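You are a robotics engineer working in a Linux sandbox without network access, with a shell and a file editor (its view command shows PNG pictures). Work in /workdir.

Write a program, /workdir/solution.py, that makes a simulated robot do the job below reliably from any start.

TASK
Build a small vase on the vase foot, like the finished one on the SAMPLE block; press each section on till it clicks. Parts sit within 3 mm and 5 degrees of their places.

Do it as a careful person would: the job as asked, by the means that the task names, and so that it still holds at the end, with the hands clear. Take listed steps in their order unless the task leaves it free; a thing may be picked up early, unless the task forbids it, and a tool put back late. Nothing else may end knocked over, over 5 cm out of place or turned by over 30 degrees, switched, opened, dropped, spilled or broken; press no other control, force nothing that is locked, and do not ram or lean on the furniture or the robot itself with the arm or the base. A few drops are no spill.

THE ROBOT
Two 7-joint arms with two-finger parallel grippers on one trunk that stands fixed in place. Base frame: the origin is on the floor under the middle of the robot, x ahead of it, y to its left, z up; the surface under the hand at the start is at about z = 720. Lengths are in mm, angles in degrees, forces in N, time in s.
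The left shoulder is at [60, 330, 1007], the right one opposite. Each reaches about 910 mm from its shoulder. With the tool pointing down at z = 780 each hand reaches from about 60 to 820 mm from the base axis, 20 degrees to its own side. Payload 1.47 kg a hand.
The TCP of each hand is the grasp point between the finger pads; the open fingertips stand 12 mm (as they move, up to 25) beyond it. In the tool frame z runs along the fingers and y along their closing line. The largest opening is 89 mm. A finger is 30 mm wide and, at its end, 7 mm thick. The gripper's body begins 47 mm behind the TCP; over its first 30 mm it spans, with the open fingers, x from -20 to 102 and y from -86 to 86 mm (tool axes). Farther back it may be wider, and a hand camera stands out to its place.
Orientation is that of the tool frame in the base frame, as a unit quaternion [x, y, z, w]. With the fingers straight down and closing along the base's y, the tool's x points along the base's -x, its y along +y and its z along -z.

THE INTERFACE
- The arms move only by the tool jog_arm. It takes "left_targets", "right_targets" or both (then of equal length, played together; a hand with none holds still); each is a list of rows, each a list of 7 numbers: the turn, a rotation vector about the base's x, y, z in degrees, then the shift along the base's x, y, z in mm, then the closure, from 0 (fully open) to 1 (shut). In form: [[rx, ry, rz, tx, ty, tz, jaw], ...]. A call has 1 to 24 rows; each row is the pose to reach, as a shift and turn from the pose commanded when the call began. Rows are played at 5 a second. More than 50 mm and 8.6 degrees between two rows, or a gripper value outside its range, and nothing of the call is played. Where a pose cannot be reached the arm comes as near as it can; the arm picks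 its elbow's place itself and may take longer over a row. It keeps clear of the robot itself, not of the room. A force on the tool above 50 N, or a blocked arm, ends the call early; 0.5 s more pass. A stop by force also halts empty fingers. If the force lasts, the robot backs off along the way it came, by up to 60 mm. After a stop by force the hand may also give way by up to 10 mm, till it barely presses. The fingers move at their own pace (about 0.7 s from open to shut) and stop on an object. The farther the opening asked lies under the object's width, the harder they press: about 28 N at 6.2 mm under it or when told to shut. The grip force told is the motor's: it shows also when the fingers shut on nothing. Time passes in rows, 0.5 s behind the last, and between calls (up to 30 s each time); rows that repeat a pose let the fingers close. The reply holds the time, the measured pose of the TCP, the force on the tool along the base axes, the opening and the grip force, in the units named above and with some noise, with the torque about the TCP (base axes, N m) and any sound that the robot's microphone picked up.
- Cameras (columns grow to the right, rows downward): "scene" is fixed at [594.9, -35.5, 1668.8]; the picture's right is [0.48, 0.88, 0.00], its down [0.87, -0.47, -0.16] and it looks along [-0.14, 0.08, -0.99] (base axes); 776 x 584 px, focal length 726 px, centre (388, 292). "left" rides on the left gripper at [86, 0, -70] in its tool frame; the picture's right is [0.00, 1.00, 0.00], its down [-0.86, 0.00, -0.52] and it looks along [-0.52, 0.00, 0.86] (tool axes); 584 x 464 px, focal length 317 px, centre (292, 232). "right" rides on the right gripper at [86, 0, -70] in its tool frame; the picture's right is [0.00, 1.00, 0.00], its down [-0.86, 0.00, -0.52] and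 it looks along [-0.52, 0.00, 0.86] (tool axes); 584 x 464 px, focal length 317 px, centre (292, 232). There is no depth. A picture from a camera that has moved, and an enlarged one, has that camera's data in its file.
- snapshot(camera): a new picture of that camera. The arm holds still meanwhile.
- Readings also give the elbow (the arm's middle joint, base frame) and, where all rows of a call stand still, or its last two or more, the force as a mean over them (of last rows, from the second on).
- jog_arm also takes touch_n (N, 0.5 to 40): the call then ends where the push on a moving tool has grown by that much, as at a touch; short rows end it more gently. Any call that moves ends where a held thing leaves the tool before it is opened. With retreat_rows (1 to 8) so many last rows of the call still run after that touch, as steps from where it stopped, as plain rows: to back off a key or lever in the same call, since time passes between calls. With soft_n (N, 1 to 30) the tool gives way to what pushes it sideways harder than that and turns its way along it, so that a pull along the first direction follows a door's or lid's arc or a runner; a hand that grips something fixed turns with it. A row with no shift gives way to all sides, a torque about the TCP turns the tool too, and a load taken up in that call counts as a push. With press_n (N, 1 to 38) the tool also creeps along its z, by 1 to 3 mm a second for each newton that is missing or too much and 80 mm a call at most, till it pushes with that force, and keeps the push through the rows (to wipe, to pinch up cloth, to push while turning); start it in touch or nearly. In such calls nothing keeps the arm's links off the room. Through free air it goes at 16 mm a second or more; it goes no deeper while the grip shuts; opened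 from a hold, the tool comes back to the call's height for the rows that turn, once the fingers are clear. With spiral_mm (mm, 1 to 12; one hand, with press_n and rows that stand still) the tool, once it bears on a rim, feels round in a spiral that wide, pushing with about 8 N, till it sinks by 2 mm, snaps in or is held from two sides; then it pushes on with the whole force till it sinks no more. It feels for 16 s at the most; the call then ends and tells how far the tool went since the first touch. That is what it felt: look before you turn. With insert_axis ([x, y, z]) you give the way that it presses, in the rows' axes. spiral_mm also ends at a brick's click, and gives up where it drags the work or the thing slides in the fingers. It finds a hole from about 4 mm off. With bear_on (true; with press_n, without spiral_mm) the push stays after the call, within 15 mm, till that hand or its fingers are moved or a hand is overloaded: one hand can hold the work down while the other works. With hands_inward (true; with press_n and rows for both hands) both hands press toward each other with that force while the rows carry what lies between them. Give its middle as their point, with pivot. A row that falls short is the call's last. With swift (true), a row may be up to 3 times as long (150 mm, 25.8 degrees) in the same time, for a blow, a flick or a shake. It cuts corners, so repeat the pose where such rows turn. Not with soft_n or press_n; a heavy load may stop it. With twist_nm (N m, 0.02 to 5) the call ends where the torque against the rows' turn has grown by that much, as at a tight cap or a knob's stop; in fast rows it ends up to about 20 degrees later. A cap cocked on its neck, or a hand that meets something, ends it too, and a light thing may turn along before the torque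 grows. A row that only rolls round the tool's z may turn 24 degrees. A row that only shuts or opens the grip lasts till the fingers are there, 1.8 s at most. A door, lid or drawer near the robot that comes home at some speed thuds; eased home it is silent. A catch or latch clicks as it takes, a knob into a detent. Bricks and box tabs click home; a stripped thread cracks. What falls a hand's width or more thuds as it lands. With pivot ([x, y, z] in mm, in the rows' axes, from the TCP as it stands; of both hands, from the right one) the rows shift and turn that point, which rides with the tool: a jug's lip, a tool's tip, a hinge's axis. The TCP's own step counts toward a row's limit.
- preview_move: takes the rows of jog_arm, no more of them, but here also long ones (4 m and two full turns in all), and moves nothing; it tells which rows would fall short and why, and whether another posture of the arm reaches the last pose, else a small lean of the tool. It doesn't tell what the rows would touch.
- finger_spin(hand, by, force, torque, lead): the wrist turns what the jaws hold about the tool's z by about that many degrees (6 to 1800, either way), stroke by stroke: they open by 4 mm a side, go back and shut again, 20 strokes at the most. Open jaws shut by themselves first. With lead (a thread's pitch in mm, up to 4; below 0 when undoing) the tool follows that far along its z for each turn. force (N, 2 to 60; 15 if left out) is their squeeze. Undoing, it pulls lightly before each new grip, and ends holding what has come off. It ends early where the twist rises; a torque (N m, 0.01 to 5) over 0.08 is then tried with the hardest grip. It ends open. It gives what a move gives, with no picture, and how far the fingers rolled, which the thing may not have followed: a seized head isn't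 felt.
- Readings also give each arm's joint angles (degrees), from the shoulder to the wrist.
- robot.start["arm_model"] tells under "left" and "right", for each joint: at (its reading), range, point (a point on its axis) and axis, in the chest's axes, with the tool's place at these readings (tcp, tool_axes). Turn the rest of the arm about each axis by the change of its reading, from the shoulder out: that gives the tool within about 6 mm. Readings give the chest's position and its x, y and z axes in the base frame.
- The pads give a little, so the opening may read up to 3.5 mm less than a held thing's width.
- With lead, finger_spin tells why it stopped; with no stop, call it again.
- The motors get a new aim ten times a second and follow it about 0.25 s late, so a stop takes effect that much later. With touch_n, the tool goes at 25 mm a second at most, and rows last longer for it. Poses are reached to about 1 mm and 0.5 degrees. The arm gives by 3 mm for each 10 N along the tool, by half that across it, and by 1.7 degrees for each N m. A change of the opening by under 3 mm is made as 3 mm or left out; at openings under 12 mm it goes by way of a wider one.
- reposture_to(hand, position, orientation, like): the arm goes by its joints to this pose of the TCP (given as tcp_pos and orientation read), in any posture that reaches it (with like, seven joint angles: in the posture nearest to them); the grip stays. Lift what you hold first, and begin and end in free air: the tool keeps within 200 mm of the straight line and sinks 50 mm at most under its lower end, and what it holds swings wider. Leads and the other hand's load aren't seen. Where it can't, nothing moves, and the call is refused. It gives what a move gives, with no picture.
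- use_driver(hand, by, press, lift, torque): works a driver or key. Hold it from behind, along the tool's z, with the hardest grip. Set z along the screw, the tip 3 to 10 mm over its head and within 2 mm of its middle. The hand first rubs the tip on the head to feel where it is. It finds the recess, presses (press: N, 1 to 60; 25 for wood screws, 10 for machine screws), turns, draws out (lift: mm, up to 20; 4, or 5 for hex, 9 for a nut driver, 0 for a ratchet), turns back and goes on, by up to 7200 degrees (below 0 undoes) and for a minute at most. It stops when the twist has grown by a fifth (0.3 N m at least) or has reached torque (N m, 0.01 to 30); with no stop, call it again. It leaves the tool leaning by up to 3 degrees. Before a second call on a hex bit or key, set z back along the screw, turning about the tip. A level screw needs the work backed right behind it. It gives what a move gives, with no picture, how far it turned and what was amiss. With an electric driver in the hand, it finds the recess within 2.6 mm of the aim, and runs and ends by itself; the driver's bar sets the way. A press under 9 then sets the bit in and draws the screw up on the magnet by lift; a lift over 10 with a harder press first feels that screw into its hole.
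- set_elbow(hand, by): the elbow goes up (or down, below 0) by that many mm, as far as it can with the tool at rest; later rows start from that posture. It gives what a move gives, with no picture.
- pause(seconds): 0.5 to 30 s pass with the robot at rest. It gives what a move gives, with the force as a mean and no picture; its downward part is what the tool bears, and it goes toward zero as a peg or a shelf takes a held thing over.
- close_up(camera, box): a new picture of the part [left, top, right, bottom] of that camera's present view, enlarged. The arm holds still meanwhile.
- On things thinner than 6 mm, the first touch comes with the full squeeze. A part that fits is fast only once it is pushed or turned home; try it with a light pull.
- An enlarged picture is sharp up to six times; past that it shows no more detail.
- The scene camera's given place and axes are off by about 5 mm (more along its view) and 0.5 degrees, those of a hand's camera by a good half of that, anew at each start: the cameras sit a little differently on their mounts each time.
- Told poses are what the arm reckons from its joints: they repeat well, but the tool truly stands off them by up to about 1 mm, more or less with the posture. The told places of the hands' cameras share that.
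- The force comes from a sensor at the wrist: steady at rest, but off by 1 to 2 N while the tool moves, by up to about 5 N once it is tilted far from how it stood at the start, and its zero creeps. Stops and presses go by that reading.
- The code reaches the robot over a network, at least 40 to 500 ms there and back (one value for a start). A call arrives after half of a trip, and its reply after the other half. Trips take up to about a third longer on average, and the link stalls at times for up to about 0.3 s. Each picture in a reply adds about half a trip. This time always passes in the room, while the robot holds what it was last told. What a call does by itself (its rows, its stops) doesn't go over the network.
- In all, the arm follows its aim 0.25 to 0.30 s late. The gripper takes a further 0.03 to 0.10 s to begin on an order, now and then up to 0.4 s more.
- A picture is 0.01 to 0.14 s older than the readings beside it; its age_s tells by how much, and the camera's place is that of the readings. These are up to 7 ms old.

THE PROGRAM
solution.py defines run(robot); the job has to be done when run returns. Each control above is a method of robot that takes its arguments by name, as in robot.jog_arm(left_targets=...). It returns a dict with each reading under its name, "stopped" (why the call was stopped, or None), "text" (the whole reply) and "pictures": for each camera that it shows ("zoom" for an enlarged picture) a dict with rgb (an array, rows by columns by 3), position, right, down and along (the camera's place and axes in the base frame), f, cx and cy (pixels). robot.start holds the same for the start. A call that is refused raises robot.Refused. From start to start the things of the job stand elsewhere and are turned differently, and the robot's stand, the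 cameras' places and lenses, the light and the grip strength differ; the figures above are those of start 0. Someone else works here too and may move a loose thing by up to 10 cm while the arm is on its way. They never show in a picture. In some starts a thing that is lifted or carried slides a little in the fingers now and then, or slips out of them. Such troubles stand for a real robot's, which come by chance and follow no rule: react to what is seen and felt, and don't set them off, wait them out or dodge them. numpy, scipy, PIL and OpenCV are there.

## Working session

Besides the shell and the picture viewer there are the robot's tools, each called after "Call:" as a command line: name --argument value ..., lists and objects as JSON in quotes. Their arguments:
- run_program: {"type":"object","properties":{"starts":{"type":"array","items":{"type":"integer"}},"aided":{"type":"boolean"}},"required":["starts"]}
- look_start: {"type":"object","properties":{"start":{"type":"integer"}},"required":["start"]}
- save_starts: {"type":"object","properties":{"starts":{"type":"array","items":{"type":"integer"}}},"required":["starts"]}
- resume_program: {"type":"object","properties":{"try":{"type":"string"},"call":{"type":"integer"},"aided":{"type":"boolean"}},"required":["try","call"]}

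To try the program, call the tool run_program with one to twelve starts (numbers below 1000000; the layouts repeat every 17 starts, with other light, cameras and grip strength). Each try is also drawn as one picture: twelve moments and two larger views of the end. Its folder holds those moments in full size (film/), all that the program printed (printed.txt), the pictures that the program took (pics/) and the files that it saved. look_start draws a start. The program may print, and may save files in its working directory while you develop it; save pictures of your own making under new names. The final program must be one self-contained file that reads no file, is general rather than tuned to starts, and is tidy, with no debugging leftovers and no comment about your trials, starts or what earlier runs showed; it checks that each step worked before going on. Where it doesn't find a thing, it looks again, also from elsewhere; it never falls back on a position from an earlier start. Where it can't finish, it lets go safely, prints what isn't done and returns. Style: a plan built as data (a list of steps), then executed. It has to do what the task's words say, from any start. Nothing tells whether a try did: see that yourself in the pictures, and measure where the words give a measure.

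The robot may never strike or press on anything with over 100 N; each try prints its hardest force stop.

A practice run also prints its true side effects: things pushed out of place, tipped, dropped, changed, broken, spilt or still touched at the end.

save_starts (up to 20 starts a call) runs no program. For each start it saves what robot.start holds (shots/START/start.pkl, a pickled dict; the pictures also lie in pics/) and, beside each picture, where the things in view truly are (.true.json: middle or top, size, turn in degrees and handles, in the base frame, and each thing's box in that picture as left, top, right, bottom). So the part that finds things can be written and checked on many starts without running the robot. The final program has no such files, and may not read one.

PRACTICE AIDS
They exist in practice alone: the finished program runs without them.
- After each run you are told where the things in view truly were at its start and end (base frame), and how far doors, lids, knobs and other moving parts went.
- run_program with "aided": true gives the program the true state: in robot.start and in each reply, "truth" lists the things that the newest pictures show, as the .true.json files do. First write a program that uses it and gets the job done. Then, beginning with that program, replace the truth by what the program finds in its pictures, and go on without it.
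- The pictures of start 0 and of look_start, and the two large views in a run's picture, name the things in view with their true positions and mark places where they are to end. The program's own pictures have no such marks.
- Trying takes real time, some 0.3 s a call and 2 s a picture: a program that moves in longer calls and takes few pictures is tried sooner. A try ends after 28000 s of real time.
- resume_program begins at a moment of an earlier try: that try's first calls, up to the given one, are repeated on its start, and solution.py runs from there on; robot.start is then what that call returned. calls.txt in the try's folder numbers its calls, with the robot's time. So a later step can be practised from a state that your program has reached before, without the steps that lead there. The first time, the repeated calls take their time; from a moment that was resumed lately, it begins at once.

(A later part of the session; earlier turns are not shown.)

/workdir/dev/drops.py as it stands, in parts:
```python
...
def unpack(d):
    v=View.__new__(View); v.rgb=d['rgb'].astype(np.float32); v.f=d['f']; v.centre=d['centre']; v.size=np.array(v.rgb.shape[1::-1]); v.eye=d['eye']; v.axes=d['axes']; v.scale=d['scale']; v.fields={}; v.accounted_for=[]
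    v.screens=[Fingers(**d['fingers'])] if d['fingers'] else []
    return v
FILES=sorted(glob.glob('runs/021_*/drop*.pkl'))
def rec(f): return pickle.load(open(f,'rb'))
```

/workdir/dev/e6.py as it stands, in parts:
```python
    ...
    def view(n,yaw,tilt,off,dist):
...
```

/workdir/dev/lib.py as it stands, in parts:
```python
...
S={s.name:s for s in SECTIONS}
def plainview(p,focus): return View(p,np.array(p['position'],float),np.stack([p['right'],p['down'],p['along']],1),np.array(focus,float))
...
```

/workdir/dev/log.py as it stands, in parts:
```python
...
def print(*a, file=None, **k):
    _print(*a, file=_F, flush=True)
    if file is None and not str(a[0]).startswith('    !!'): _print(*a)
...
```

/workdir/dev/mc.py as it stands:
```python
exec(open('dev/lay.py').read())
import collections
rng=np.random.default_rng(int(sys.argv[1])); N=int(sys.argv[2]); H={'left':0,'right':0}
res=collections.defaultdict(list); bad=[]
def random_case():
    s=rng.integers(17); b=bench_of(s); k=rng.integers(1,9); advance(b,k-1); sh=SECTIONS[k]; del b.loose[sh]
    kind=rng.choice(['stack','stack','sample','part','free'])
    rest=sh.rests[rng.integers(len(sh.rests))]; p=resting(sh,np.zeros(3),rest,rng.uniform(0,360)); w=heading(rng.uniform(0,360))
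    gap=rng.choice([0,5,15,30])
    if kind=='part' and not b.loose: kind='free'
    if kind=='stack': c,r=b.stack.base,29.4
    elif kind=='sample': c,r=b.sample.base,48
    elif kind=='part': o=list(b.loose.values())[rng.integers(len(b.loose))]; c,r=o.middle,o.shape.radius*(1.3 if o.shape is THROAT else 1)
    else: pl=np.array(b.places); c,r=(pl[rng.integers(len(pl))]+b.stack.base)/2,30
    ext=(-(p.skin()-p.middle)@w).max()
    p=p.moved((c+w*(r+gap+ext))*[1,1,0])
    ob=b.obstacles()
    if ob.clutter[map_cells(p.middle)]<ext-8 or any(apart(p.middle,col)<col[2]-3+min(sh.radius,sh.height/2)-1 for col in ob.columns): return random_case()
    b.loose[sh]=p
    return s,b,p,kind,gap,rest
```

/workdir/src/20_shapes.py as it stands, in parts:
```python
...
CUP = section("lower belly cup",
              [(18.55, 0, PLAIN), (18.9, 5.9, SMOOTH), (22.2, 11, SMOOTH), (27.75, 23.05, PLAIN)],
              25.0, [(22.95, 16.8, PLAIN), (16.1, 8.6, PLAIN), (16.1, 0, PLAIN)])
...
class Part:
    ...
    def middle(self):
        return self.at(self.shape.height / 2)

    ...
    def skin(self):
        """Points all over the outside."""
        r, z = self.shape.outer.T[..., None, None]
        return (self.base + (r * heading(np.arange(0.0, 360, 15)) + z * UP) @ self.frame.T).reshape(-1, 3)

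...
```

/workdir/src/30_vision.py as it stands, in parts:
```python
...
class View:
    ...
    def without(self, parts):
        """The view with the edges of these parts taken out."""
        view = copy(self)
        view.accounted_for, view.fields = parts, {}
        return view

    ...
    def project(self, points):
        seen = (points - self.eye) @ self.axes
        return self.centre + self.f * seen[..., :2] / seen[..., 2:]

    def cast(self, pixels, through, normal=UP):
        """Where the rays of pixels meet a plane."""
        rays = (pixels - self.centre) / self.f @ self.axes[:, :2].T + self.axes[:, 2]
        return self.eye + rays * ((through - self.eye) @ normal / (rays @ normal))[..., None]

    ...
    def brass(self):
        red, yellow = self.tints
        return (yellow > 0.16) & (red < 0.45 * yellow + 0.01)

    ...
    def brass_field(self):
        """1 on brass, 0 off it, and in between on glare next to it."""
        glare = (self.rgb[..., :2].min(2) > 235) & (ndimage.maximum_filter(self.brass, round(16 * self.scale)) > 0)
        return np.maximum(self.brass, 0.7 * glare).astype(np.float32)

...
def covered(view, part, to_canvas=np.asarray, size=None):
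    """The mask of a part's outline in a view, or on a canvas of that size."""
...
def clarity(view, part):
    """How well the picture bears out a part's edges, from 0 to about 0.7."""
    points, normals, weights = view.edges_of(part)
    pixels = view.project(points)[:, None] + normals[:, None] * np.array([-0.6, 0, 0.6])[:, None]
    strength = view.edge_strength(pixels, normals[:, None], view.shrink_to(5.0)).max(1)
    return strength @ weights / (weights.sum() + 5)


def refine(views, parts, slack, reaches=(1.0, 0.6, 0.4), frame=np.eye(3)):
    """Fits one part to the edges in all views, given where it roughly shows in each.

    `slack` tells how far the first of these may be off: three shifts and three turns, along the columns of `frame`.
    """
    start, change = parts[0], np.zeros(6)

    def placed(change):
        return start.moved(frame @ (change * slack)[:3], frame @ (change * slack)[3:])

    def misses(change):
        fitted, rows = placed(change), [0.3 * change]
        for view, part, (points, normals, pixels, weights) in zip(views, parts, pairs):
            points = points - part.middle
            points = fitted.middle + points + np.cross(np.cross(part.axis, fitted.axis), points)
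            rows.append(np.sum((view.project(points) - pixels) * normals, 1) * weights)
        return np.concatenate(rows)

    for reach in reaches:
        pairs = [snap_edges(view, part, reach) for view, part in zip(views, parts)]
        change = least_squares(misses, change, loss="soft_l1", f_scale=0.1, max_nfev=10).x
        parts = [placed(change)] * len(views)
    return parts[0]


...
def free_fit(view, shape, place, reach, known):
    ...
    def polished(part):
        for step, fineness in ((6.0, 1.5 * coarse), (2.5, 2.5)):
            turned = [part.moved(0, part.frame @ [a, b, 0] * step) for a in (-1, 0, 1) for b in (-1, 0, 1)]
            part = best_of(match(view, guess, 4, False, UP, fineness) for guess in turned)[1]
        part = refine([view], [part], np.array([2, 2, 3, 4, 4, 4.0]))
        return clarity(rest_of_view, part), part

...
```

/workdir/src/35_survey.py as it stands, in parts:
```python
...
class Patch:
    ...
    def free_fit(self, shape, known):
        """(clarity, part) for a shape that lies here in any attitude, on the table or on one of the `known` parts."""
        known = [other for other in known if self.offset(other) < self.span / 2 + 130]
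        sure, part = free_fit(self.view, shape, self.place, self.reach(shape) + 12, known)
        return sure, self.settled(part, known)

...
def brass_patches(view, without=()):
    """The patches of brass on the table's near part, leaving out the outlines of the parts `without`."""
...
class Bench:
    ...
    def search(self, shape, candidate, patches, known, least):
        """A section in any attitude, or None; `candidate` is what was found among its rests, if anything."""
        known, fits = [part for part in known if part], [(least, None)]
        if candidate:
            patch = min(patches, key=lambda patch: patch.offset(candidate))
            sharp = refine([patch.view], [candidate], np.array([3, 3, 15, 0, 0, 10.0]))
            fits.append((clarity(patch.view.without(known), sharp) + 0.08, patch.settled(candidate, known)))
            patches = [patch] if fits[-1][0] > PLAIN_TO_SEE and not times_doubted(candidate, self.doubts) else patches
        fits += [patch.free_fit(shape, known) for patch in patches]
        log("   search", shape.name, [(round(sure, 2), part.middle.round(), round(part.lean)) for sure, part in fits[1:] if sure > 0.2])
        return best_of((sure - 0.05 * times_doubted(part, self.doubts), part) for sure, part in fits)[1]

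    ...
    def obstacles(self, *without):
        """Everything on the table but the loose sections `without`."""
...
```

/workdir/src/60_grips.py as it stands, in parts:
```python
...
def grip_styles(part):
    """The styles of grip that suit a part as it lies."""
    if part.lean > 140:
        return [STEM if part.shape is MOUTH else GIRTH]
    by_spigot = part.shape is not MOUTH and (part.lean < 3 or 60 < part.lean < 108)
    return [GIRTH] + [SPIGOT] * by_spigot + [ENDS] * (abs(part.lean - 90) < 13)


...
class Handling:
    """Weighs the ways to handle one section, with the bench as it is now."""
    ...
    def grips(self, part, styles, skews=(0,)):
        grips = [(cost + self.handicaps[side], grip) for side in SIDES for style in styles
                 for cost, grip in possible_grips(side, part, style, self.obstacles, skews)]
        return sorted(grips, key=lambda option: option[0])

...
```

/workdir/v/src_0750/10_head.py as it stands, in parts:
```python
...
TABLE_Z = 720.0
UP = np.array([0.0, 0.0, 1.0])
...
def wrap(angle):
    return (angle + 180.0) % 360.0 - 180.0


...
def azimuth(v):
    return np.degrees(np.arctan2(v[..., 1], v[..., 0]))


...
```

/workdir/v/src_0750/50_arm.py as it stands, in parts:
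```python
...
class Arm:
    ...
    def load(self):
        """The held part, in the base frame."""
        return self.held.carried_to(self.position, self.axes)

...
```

```bash
cd /workdir && tail -c +29001 src/70_skills.py; cat dev/log.py dev/x7.py dev/rep.sh dev/lib.py; ls runs | tail -20
```

```text
# ---- development only ----
import pickle as _pk
from PIL import Image as _Im
np.set_printoptions(precision=2, suppress=True, linewidth=170)
_F = open('log.txt', 'w'); _print = print
def print(*a, file=None, **k):
    _print(*a, file=_F, flush=True)
    if file is None and not str(a[0]).startswith('    !!'): _print(*a)
_n = [0]; _R = [None]; _T = {}; _time = [0]
def _overlay(view, part, size=464):
    im = view.rgb.astype(np.uint8).copy()
    uv = view.project(view.edges_of(part, 1.0)[0])
    for u in uv: cv2.circle(im, tuple(int(x) for x in np.round(u * 16)), 14, (255, 0, 0), -1, cv2.LINE_AA, 4)
    return im
def log(*a, view=None, part=None, truth=None):
    a = [round(float(x), 2) if isinstance(x, (float, np.floating)) else x for x in a]
    if view is not None:
        _n[0] += 1; _Im.fromarray(_overlay(view, part)).save(f'fit{_n[0]:03d}.jpg', quality=88); a.append(f'#{_n[0]}')
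        if a[0] == 'load':
            v = copy(view); v.fields = {}; v.rgb = view.rgb.astype(np.uint8)
            _pk.dump(dict(rgb=v.rgb, f=v.f, centre=v.centre, eye=v.eye, axes=v.axes, fingers=vars(v.screens[0]), name=part.shape.name, base=part.base, axis=part.axis, truth=_T.get(part.shape.name)), open(f'load{_n[0]:03d}.pkl', 'wb'))
    if truth and truth in _T: a += ['TRUE', _T[truth]['centre'], _T[truth]['tilt']]
    print(f'[{_time[0]:.0f}s c{_R[0].n}]', *[str(x).replace('array', '').replace('np.float64', '') for x in a], flush=True, file=_F)
class _Spy:
    def __init__(s, r): s.r = r; s.n = 0; s.start = r.start; s.Refused = r.Refused
    def __getattr__(s, k):
        f = getattr(s.r, k)
        def g(**kw):
            s.n += 1; rep = f(**kw); _time[0] = rep.get('time_s', _time[0])
            for t in rep.get('truth') or []: _T[t['name']] = t
            if rep.get('heard') or (rep.get('stopped') and 'as much as was asked' not in rep['stopped']): print(f'    !! c{s.n}', k, rep.get('heard'), rep.get('stopped'))
            return rep
        return g
_run = run
def run(robot):
    _R[0] = r = _Spy(robot)
    _run(r)

_run0 = _run
def _run(robot):
    rng = np.random.default_rng(int(abs(robot.start['left_tcp_pos'][0] * 1000 + robot.start['pictures']['scene']['position'][0] * 10)))
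    due = {s: int(rng.integers(3, 26)) for s in SECTIONS[1:] if rng.random() < 0.7}
    jog = Arm.jog
    def slipping(arm, rows, **options):
        shape = arm.held and arm.held.shape
        if shape not in due or options or not arm.grips: return jog(arm, rows, **options)
        rows = np.array(rows, float)
        if due[shape] + 3 >= len(rows):
            due[shape] = max(due[shape] - len(rows), 1); return jog(arm, rows)
        k = due.pop(shape); wide = 1 - (arm.opening + 9) / MAX_OPENING
        t = [[*map(float, r), 1.0 if i < k else wide] for i, r in enumerate(rows[:k + 2])]
        arm.parked = False
        rep = arm.robot.jog_arm(**{f'{arm.side}_targets': t})
        rep = arm.robot.jog_arm(**{f'{arm.side}_targets': [[0] * 6 + [1.0]] * 4})
        rep['stopped'] = 'INJECTED slip'; arm.take(rep, arm.aim)
        log('INJECT', shape.name, arm.load.base)
        return False
    Arm.jog = slipping
    survey = Bench.survey
    def told(bench, wanted):
        out = survey(bench, wanted)
        if wanted and bench.doubted(wanted) and wanted.name in _T:
            t = _T[wanted.name]; p = bench.loose.get(wanted)
            log('CHECK', wanted.name, 'true', t['centre'], t['tilt'], 'seen', p and (p.middle.round(), round(p.lean)))
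        return out
    Bench.survey = told
    _run0(robot)
#!/bin/sh
# short report of a batch
for d in runs/$1_start*; do echo "#### $d $(tail -3 $d/log.txt | grep -oE '^\[[0-9]+s' | tail -1)"; grep -E "!!|^(put|press|take)[^[]*:|Not done|vase is built|Traceback|Error|lookout|INJECT|CHECK|choose.*(girth|ends|stem|'spigot)" $d/log.txt | grep -vE "jog_arm snap None|INJECTED|jog_arm None stopped.*held thing" | sed -E 's/ +/ /g; s/; the commanded pose.*//' | cut -c1-${2:-170}
echo "snaps $(grep -c 'jog_arm snap' $d/log.txt)  entered: $(grep entered $d/log.txt | awk '{printf "%s ", $4}')"; done
import sys,pickle,time,glob,json
from PIL import Image
for f in sorted(glob.glob('src/*.py')): exec(compile(open(f).read(),f,'exec'))
np.set_printoptions(precision=2,suppress=True,linewidth=170)
S={s.name:s for s in SECTIONS}
def plainview(p,focus): return View(p,np.array(p['position'],float),np.stack([p['right'],p['down'],p['along']],1),np.array(focus,float))
def overlay(view,parts,size=400):
    im=view.rgb.astype(np.uint8).copy(); allp=[]
    for part in parts:
        uv=view.project(view.edges_of(part,1.0)[0]); allp.append(uv)
    uv=np.concatenate(allp); c=(uv.min(0)+uv.max(0))/2; h=(uv.max(0)-uv.min(0)).max()*.62; k=size/2/h
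    im=cv2.warpAffine(im,np.array([[k,0,size/2-k*c[0]],[0,k,size/2-k*c[1]]]),(size,size),flags=cv2.INTER_CUBIC)
    for u in (uv-c)*k+size/2: cv2.circle(im,tuple(int(x) for x in np.round(u*16)),14,(255,0,0),-1,cv2.LINE_AA,4)
    return im
def sheet(ims,f,k=4):
    ims=list(ims)
    while len(ims)%k: ims.append(ims[0]*0)
    Image.fromarray(np.vstack([np.hstack(ims[i:i+k]) for i in range(0,len(ims),k)])).save(f)
018_start5
019_start5
020_start34
020_start35
020_start36
020_start37
020_start38
020_start39
020_start40
020_start41
021_start17
021_start19
021_start21
021_start22
021_start25
021_start28
022_start42
022_start43
022_start44
022_start45
```

```bash
cd /workdir && dev/rep.sh 022 150 | cut -c1-150 | awk '/start44/,/start45/' | head -60; cat dev/mc2.py; cat v/f2.py; cat dev/drops.py
```

```text
#### runs/022_start44 [606s
[100s c60] INJECT lower belly cup [515.82 -44.87 775.48]
[111s c77] CHECK lower belly cup true [481.0, -47.0, 743.0] 68 seen (([481., -49., 743.]), 68)
put on the lower belly cup: no hand can get a grip on the lower belly cup
[111s c90] CHECK lower belly cup true [481.0, -47.0, 743.0] 68 seen (([481., -49., 743.]), 68)
put on the lower belly cup: no hand can get a grip on the lower belly cup
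[111s c103] CHECK lower belly cup true [481.0, -47.0, 743.0] 68 seen (([481., -49., 743.]), 68)
put on the lower belly cup: no hand can get a grip on the lower belly cup
[111s c116] CHECK lower belly cup true [481.0, -47.0, 743.0] 68 seen (([ 666., -617., 744.]), 50)
[111s c116] choose inf None 19.4 ('right', 'girth', ([ 670. , -620.9 , 756.01, -15.9 , 0. ]))
[365s c150] CHECK lower belly cup true [481.0, -47.0, 743.0] 68 seen (([ 671., -575., 749.]), 103)
[365s c150] choose inf None 7.57 ('right', 'girth', ([ 676.28, -569.49, 754.04, 44.52, 0. ]))
put on the lower belly cup: the lower belly cup is not where it seemed to be
[430s c168] CHECK lower belly cup true [481.0, -47.0, 743.0] 68 seen (([ 681., -585., 749.]), 103)
[430s c168] choose inf None 6.32 ('right', 'girth', ([ 686.3 , -579.59, 754.02, 44.49, 0. ]))
put on the lower belly cup: the lower belly cup is not where it seemed to be
[496s c186] CHECK lower belly cup true [481.0, -47.0, 743.0] 68 seen (([481., -48., 743.]), 68)
put on the lower belly cup: no hand can get a grip on the lower belly cup
[496s c199] CHECK lower belly cup true [481.0, -47.0, 743.0] 68 seen (([ 667., -615., 744.]), 50)
[496s c199] choose inf None 18.48 ('right', 'girth', ([ 669.58, -619.11, 755.85, -15.96, 12. ]))
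put on the lower belly cup: the lower belly cup is not where it seemed to be
Not done: put on the lower belly cup; press home the lower belly cup; put on the belly ring; press home the belly ring; put on the shoulder ring; pres
snaps 0  entered: 
#### runs/022_start45 [1257s
exec(open('dev/mc.py').read())
def chain(b,p,verbose=False):
    out=[]
    for moves in range(5):
        b.loose[p.shape]=p; h=Handling(b,H,b.obstacles(p.shape))
        c,g=h.best_mount(p); d,m=h.best_move(p,c-2*moves-DETOUR_COST)
        if not m: return out+[f'mount{c:.0f}/t{holding_poses(g.held,UP,[0])[0,4]:.0f}' if g else 'NONE']
        c2,pose=h.best_release(m.side,m.held,m.width,p.middle)
        load=m.held.carried_to(pose[:3],tool_axes(pose)); rest=p.shape.settles_to(90-load.lean)
        out.append(f'{m.style}{m.pose[4]:.0f}>{pose[4]:.0f} e{90-load.lean:.0f}>{rest[0]:.0f}')
        p=resting(p.shape,load.middle,rest,azimuth(load.axis))
    return out+['LOOP']
for i in range(N):
    s,b,p,kind,gap,rest=random_case()
    if rest[0]>89: continue
    t0=time.time(); o=chain(b,p); print(s,p.shape.name,round(rest[0]),kind,gap,o,round(time.time()-t0),flush=True)
exec(open('dev/drops.py').read())
rng=np.random.default_rng(0)
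ims=[]
if sys.argv[1]=='tp':
  for i in range(55):
    r=rec(FILES[i]); sh=S[r['name']]; t=r['truth'][r['name']]; c=np.array(t['centre'])-r['error']
    v=unpack(r['zoom']); t0=time.time()
    known=[]
    for n,(b,a) in r['loose'].items():
        p=Part(S[n],b-r['error'],a)
        if apart(p.middle,c)<80:
            sc,f=best_fit(v,[p],14)
            if sc>.5: known.append((sc,f))
    st=Part(vase(1),r['stack']-r['error'])
    if apart(st.middle,c)<80: known.append(best_fit(v,[st],14))
    if not known: continue
    place=v.cast(v.project(c),(TABLE_Z+18)*UP)+rng.uniform(-8,8,3)*[1,1,0]
    b,q=free_fit(v,sh,place,25,[k[1] for k in known]); a=clarity(v,q); p=q
    if i in (1,32,35,47,48,30): ims.append(overlay(v,[q],400))
    ok=lambda p:'*' if abs(p.lean-t['tilt'])<8 and np.linalg.norm(v.project(p.middle)-v.project(c))/v.scale<7 else ' '
    print(i,sh.name,t['tilt'],f"{a:.2f}{ok(p)} {b:.2f}{ok(q)}",[(k[1].shape.name,round(k[0],2),round(apart(k[1].middle,c))) for k in known],flush=True)
  sheet(ims,'v/a.png',3)
else:
  D=pickle.load(open('data/survey.pkl','rb'))
  for s in list(D)[4:7]:
    sc,out,T=D[s]
    for n in list(S)[1:]:
        c=np.array(T[n]['centre'],float); v=plainview(out[n],c); sh=S[n]
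        rest=sh.rests[1 if sh is THROAT else 0]
        score,part=best_fit(v,[resting(sh,c,rest,d) for d in (range(0,360,10) if sh is THROAT else [0])],20)
        row=[]
        for w in (CONE,COLLAR,BEAD,THROAT):
            if w is sh: continue
            row.append(f"{w.name[-5:]} {free_fit(v,w,part.middle,20,[part])[0]:.2f}")
        print(s,n,round(score,2),row,flush=True)
exec(open('dev/lib.py').read())
def log(*a,**k): pass
def unpack(d):
    v=View.__new__(View); v.rgb=d['rgb'].astype(np.float32); v.f=d['f']; v.centre=d['centre']; v.size=np.array(v.rgb.shape[1::-1]); v.eye=d['eye']; v.axes=d['axes']; v.scale=d['scale']; v.fields={}; v.accounted_for=[]
    v.screens=[Fingers(**d['fingers'])] if d['fingers'] else []
    return v
FILES=sorted(glob.glob('runs/021_*/drop*.pkl'))
def rec(f): return pickle.load(open(f,'rb'))
```

```bash
cd /workdir && ls runs/022_start44 | head -20; ls runs/022_start44/pics | head -40; ls runs/022_start44/pics | wc -l; cat dev/mc.py dev/lay.py; df -h /workdir | tail -1
```

```text
calls.txt
film
film.png
fit001.jpg
fit002.jpg
fit003.jpg
fit004.jpg
fit005.jpg
fit006.jpg
fit007.jpg
fit008.jpg
fit009.jpg
fit010.jpg
fit011.jpg
fit012.jpg
fit013.jpg
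fit014.jpg
fit015.jpg
fit016.jpg
fit017.jpg
000_left.json
000_left.png
000_right.json
000_right.png
000_scene.json
000_scene.png
007_scene.json
007_scene.png
008_zoom.json
008_zoom.png
009_zoom.json
009_zoom.png
010_zoom.json
010_zoom.png
011_zoom.json
011_zoom.png
012_zoom.json
012_zoom.png
013_zoom.json
013_zoom.png
014_zoom.json
014_zoom.png
015_zoom.json
015_zoom.png
016_zoom.json
016_zoom.png
017_zoom.json
017_zoom.png
018_zoom.json
018_zoom.png
019_zoom.json
019_zoom.png
024_zoom.json
024_zoom.png
027_zoom.json
027_zoom.png
029_zoom.json
029_zoom.png
032_zoom.json
032_zoom.png
312
exec(open('dev/lay.py').read())
import collections
rng=np.random.default_rng(int(sys.argv[1])); N=int(sys.argv[2]); H={'left':0,'right':0}
res=collections.defaultdict(list); bad=[]
def random_case():
    s=rng.integers(17); b=bench_of(s); k=rng.integers(1,9); advance(b,k-1); sh=SECTIONS[k]; del b.loose[sh]
    kind=rng.choice(['stack','stack','sample','part','free'])
    rest=sh.rests[rng.integers(len(sh.rests))]; p=resting(sh,np.zeros(3),rest,rng.uniform(0,360)); w=heading(rng.uniform(0,360))
    gap=rng.choice([0,5,15,30])
    if kind=='part' and not b.loose: kind='free'
    if kind=='stack': c,r=b.stack.base,29.4
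    elif kind=='sample': c,r=b.sample.base,48
    elif kind=='part': o=list(b.loose.values())[rng.integers(len(b.loose))]; c,r=o.middle,o.shape.radius*(1.3 if o.shape is THROAT else 1)
    else: pl=np.array(b.places); c,r=(pl[rng.integers(len(pl))]+b.stack.base)/2,30
    ext=(-(p.skin()-p.middle)@w).max()
    p=p.moved((c+w*(r+gap+ext))*[1,1,0])
    ob=b.obstacles()
    if ob.clutter[map_cells(p.middle)]<ext-8 or any(apart(p.middle,col)<col[2]-3+min(sh.radius,sh.height/2)-1 for col in ob.columns): return random_case()
    b.loose[sh]=p
    return s,b,p,kind,gap,rest
exec(open('dev/lib.py').read())
def log(*a,**k): pass
D=pickle.load(open('data/survey.pkl','rb'))
import os
def bench_of(s):
    s=17+s%17
    f=f'data/bench{s}.pkl'
    sc,out,T=D[s]
    b=Bench.__new__(Bench); b.errors=[(np.zeros(3),np.zeros(3))]; b.built=1; b.snags=[]; b.doubts=[]
    b.loose={sh:resting(sh,np.array(T[sh.name]['centre']),sh.rests[0]) for sh in SECTIONS[1:]}
    b.loose[THROAT]=resting(THROAT,np.array(T['throat tube']['centre']),THROAT.rests[1],pickle.load(open(f'data/tube{s}.pkl','rb')))
    b.stack=Part(vase(1),np.array([*T['vase foot']['centre'][:2],720.]))
    if not os.path.exists(f):
        v=plainview(sc,[500,0,720]); base=find_sample(v).base
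        if 'small sample vase' in T: base=np.array([*T['small sample vase']['centre'][:2],748.])
        pickle.dump((base,find_clutter(v)),open(f,'wb'))
    base,cl=pickle.load(open(f,'rb'))
    b.sample=Part(vase(9),base); b.clutter=distance_map(cl)
    b.places=[p.middle for p in b.loose.values()]+[b.stack.base]
    return b
def advance(b,n=1):
    for _ in range(n):
        del b.loose[SECTIONS[b.built]]; b.built+=1; b.stack=Part(vase(b.built),b.stack.base)
/dev/vda        252G  5.3G   76G   7% /
```

```bash
cd /workdir && cat runs/022_start44/pics/007_scene.json; echo; grep -E "search" runs/022_start44/log.txt | cut -c1-260 | head; sed -n 60,80p runs/022_start44/calls.txt | cut -c1-140
```

```text
{"position": [296.6, 139.5, 1676.0], "right": [-0.4885, -0.8725, 0.0], "down": [-0.8337, 0.4668, -0.2949], "along": [0.2573, -0.1441, -0.9555], "f": 802.3, "cx": 388.0, "cy": 292.0, "age_s": 0.054}
[111s c77]    search lower belly cup [((0.51), ([488., -48., 743.]), 68), ((0.23), ([ 528., -470.,  748.]), 89), ((0.32), ([ 689., -585.,  749.]), 103)]
[111s c90]    search lower belly cup [((0.51), ([488., -48., 743.]), 68), ((0.43), ([ 526., -490.,  748.]), 89), ((0.42), ([ 673., -618.,  744.]), 50)]
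[111s c103]    search lower belly cup [((0.51), ([488., -48., 743.]), 68), ((0.27), ([ 529., -475.,  748.]), 89), ((0.33), ([ 674., -618.,  744.]), 50)]
[111s c116]    search lower belly cup [((0.51), ([488., -48., 743.]), 68), ((0.23), ([ 528., -472.,  748.]), 89), ((0.43), ([ 674., -617.,  744.]), 50)]
[365s c150]    search lower belly cup [((0.51), ([488., -48., 743.]), 68), ((0.43), ([ 527., -491.,  748.]), 89), ((0.46), ([ 679., -575.,  749.]), 103)]
[430s c168]    search lower belly cup [((0.51), ([488., -48., 743.]), 68), ((0.22), ([ 530., -476.,  748.]), 89), ((0.44), ([ 689., -585.,  749.]), 103)]
[496s c186]    search lower belly cup [((0.51), ([488., -48., 743.]), 68), ((0.27), ([ 529., -475.,  748.]), 89), ((0.33), ([ 682., -578.,  749.]), 103)]
[496s c199]    search lower belly cup [((0.51), ([488., -48., 743.]), 68), ((0.43), ([ 525., -485.,  748.]), 89), ((0.44), ([ 675., -616.,  744.]), 50)]
60 100.1 s jog_arm
61 101.9 s jog_arm
62 103.5 s jog_arm
63 105.5 s jog_arm
64 110.7 s jog_arm
65 110.9 s snapshot
66 112.0 s close_up
67 112.6 s close_up
68 112.9 s close_up
69 113.3 s close_up
70 113.7 s close_up
71 114.1 s close_up
72 114.4 s close_up
73 114.8 s close_up
74 115.2 s close_up
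75 115.5 s close_up
76 115.9 s close_up
77 134.8 s close_up
78 165.2 s snapshot
79 166.2 s close_up
80 166.8 s close_up
```

View /workdir/runs/022_start44/pics/007_scene.png

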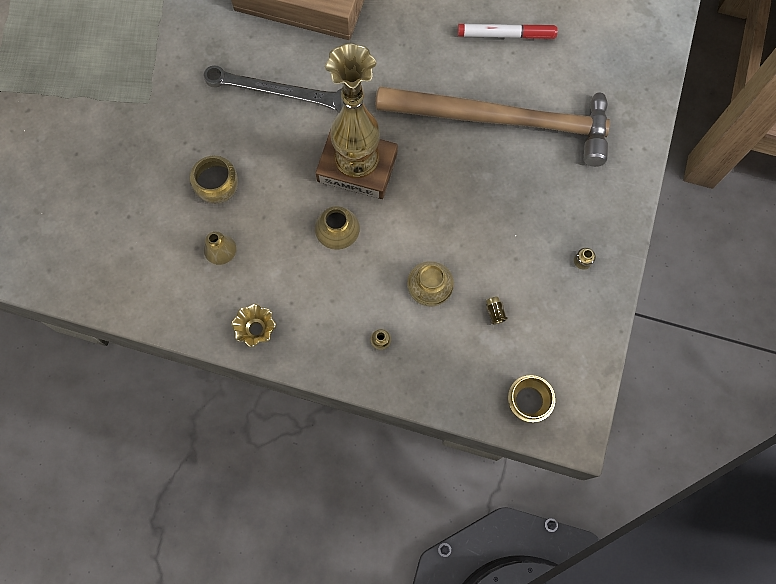

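```bash
cd /workdir && cat > v/f3.py <<'EOF'
exec(open('dev/drops.py').read())
def loadpic(f):
    d=json.load(open(f.replace('.png','.json'))); d['rgb']=np.array(Image.open(f).convert('RGB')); return d
def cover(v,p):
    m=covered(v,p)>0
    hull=cv2.contourArea(cv2.convexHull(v.project(p.skin()).astype(np.float32)))
    return v.brass_field[m].mean() if m.any() else 0, m.sum()/hull
out=[]
for i in range(55):
    r=rec(FILES[i]); sh=S[r['name']]; t=r['truth'][r['name']]; c=np.array(t['centre'])-r['error']
    v=unpack(r['zoom'])
    place=v.cast(v.project(c),(TABLE_Z+18)*UP)
    if i%2: continue
    b,q=free_fit(v,sh,place,20,[])
    print(i,sh.name,t['tilt'],round(b,2),np.round(cover(v,q),2),flush=True)
for n in (75,76,88,89,114,115):
    try: d=loadpic(f'runs/022_start44/pics/{n:03d}_zoom.png')
    except Exception as e: print(e); continue
    v=plainview(d,[600,-500,735]); 
    for patch in brass_patches(v):
        b,q=free_fit(v,CUP,patch.place,30,[]); print('false',n,q.middle.round(),round(b,2),np.round(cover(v,q),2))
EOF
timeout 560 python v/f3.py
```

```text
0 shoulder ring 180 0.6 [0.82 1.01]
2 neck cone 105 0.52 [0.9  0.99]
4 belly ring 0 0.41 [0.41 1.01]
6 neck collar 97 0.44 [0.63 0.95]
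8 fluted mouth 0 0.63 [0.85 1.01]
10 neck bead 114 0.46 [0.93 0.99]
12 belly ring 88 0.49 [0.62 0.99]
14 neck collar 0 0.53 [0.52 1.02]
16 fluted mouth 63 0.43 [0.94 0.97]
18 shoulder ring 0 0.62 [0.84 1.01]
20 belly ring 143 0.53 [0.67 1.01]
22 lower belly cup 180 0.58 [0.68 1.01]
24 throat tube 180 0.55 [0.62 1.02]
26 neck collar 97 0.45 [0.63 0.94]
28 fluted mouth 11 0.63 [0.85 1.01]
30 belly ring 27 0.47 [0.88 1.01]
32 shoulder ring 44 0.43 [0.8  1.01]
34 throat tube 86 0.41 [0.87 0.92]
36 fluted mouth 0 0.67 [0.85 1.01]
38 neck cone 0 0.58 [0.82 1.01]
40 neck bead 0 0.56 [0.83 1.02]
42 neck collar 0 0.59 [0.65 1.01]
44 neck bead 113 0.47 [0.94 1.  ]
46 shoulder ring 179 0.64 [0.79 1.01]
48 neck bead 99 0.31 [0.91 0.99]
50 neck collar 0 0.51 [0.53 1.02]
52 fluted mouth 0 0.67 [0.84 1.01]
54 fluted mouth 0 0.64 [0.85 1.01]
[Errno 2] No such file or directory: 'runs/022_start44/pics/075_zoom.json'
[Errno 2] No such file or directory: 'runs/022_start44/pics/076_zoom.json'
false 88 [ 557. -455.  735.] 0.31 [0.   0.98]
false 89 [ 556. -569.  735.] 0.28 [0.   0.73]
false 89 [ 688. -589.  734.] 0.33 [0.03 0.76]
false 114 [654.  11. 741.] 0.23 [0.79 1.01]
false 115 [788. 118. 743.] 0.23 [0.61 1.01]
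```

```bash
cd /workdir && python - <<'EOF'
import re
p='src/30_vision.py'; s=open(p).read()
s=s.replace('''def refine(views, parts, slack''','''def credit(view, part):
    """The clarity of a part that has been sought anywhere; it counts less where the outline holds little brass."""
    inside = covered(view, part)
    return clarity(view, part) * min(np.sum(view.brass_field * inside) / (0.35 * inside.sum() + 1), 1)


def refine(views, parts, slack''')
s=s.replace("        return clarity(rest_of_view, part), part","        return credit(rest_of_view, part), part")
open(p,'w').write(s)
p='src/35_survey.py'; s=open(p).read()
s=s.replace("fits.append((clarity(patch.view.without(known), sharp) + 0.08","fits.append((credit(patch.view.without(known), sharp) + 0.08")
open(p,'w').write(s)
EOF
cat > dev/mc4.py <<'EOF'
exec(open('dev/mc.py').read())
n=collections.Counter()
for i in range(N):
    s,b,p,kind,gap,rest=random_case()
    if kind not in('stack','sample') or gap>5: continue
    h=Handling(b,H,b.obstacles(p.shape))
    g=h.grips(p,grip_styles(p),(0,-15,15,-30,30))
    c=(b.stack if kind=='stack' else b.sample).base
    n[kind,bool(g)]+=1
    if not g or g[0][0]>18: print(s,p.shape.name,round(rest[0]),kind,gap,'rel',round(abs(wrap(azimuth(p.axis)-azimuth(c-p.middle)))),'bearing',round(azimuth(p.middle-c)),c[:2].round(),g and round(g[0][0]),flush=True)
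print(n)
EOF
timeout 560 python dev/mc4.py 1 500
```

```text
8 throat tube 4 sample 0 rel 104 bearing -53 [714. -49.] 21
12 neck collar 90 stack 5 rel 87 bearing 40 [377. 345.] 25
8 neck collar 90 stack 0 rel 80 bearing -77 [550.  45.] 29
4 throat tube 4 stack 0 rel 148 bearing -126 [757. -33.] []
12 throat tube -90 stack 0 rel 163 bearing 122 [377. 345.] []
7 throat tube 4 sample 0 rel 124 bearing -26 [785. -49.] []
14 fluted mouth 28 sample 0 rel 7 bearing 24 [714. -49.] []
0 throat tube -90 stack 0 rel 173 bearing 1 [553. -65.] []
3 fluted mouth 90 stack 5 rel 164 bearing 172 [335. 202.] []
6 lower belly cup 90 sample 5 rel 101 bearing -3 [ 679. -155.] 24
6 neck collar -90 sample 0 rel 128 bearing 151 [ 679. -155.] 21
9 neck bead 18 stack 5 rel 63 bearing -13 [ 560. -169.] []
13 throat tube -90 stack 0 rel 86 bearing 49 [ 591. -148.] []
12 throat tube 4 stack 0 rel 63 bearing -141 [377. 345.] 20
12 lower belly cup -22 stack 0 rel 105 bearing -1 [377. 345.] 29
4 shoulder ring 90 stack 0 rel 47 bearing -69 [757. -33.] []
14 neck collar 90 sample 5 rel 54 bearing -2 [714. -49.] []
5 neck collar 90 stack 0 rel 59 bearing 40 [524. -66.] []
4 throat tube 90 stack 5 rel 123 bearing -129 [757. -33.] []
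7 neck collar -90 stack 0 rel 91 bearing 15 [568. -88.] []
12 neck cone -15 stack 5 rel 104 bearing -89 [377. 345.] []
13 neck collar -7 stack 0 rel 103 bearing -15 [ 591. -148.] []
16 belly ring 0 sample 0 rel 8 bearing -17 [690.  20.] []
9 lower belly cup 22 sample 5 rel 52 bearing 9 [ 785. -120.] []
15 throat tube 90 sample 5 rel 162 bearing 37 [750. -85.] 26
0 neck collar -7 stack 5 rel 121 bearing 140 [553. -65.] []
16 neck collar -90 sample 0 rel 173 bearing 26 [690.  20.] 28
12 throat tube 90 stack 0 rel 99 bearing 32 [377. 345.] []
2 throat tube 90 stack 0 rel 155 bearing -147 [485. -61.] []
16 throat tube -90 sample 0 rel 28 bearing -63 [690.  20.] []
16 throat tube 4 stack 0 rel 0 bearing 61 [ 688. -162.] []
2 neck bead -10 sample 0 rel 132 bearing 23 [750. -85.] []
15 throat tube 90 stack 5 rel 34 bearing -133 [ 585. -121.] 22
5 neck bead -24 stack 5 rel 160 bearing -82 [524. -66.] 20
13 neck collar -90 stack 5 rel 40 bearing 119 [ 591. -148.] 20
6 neck bead 90 stack 0 rel 86 bearing 44 [353. -83.] 25
13 neck cone -15 stack 5 rel 116 bearing -154 [ 591. -148.] 23
7 neck collar -90 sample 5 rel 132 bearing 17 [785. -49.] []
2 neck collar -90 stack 0 rel 69 bearing -61 [485. -61.] 29
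13 neck bead 18 stack 5 rel 61 bearing -61 [ 591. -148.] []
10 throat tube -90 stack 0 rel 146 bearing -89 [528. -54.] []
0 lower belly cup -90 sample 0 rel 0 bearing 28 [679. -85.] 28
12 neck collar -90 stack 5 rel 86 bearing 48 [377. 345.] 20
16 neck cone -90 stack 0 rel 87 bearing 53 [ 688. -162.] []
6 throat tube -90 sample 5 rel 136 bearing 12 [ 679. -155.] []
5 neck collar 90 stack 0 rel 104 bearing -170 [524. -66.] 30
12 fluted mouth 28 stack 5 rel 95 bearing -123 [377. 345.] []
7 throat tube 4 stack 5 rel 100 bearing -31 [568. -88.] 23
2 neck bead -10 stack 0 rel 165 bearing 41 [485. -61.] 29
1 neck collar 90 stack 0 rel 86 bearing 6 [412.  36.] 25
0 neck collar 90 stack 0 rel 163 bearing -33 [553. -65.] []
16 neck bead -90 stack 0 rel 49 bearing -38 [ 688. -162.] []
8 neck collar -90 sample 5 rel 130 bearing 34 [714. -49.] 22
2 neck bead -24 sample 5 rel 101 bearing 88 [750. -85.] 25
10 throat tube 90 stack 0 rel 104 bearing -80 [528. -54.] []
13 lower belly cup 22 sample 5 rel 80 bearing -2 [679. -85.] []
15 throat tube 90 stack 0 rel 90 bearing -156 [ 585. -121.] []
16 throat tube 4 stack 0 rel 167 bearing -47 [ 688. -162.] []
13 neck collar -90 stack 0 rel 121 bearing 31 [ 591. -148.] []
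3 neck bead 18 sample 5 rel 122 bearing 132 [490. 370.] 18
5 neck collar -90 sample 0 rel 130 bearing 2 [679. -14.] []
16 throat tube 4 stack 0 rel 176 bearing -5 [ 688. -162.] []
Counter({(np.str_('stack'), True): 90, (np.str_('sample'), True): 31, (np.str_('stack'), False): 27, (np.str_('sample'), False): 11})
```

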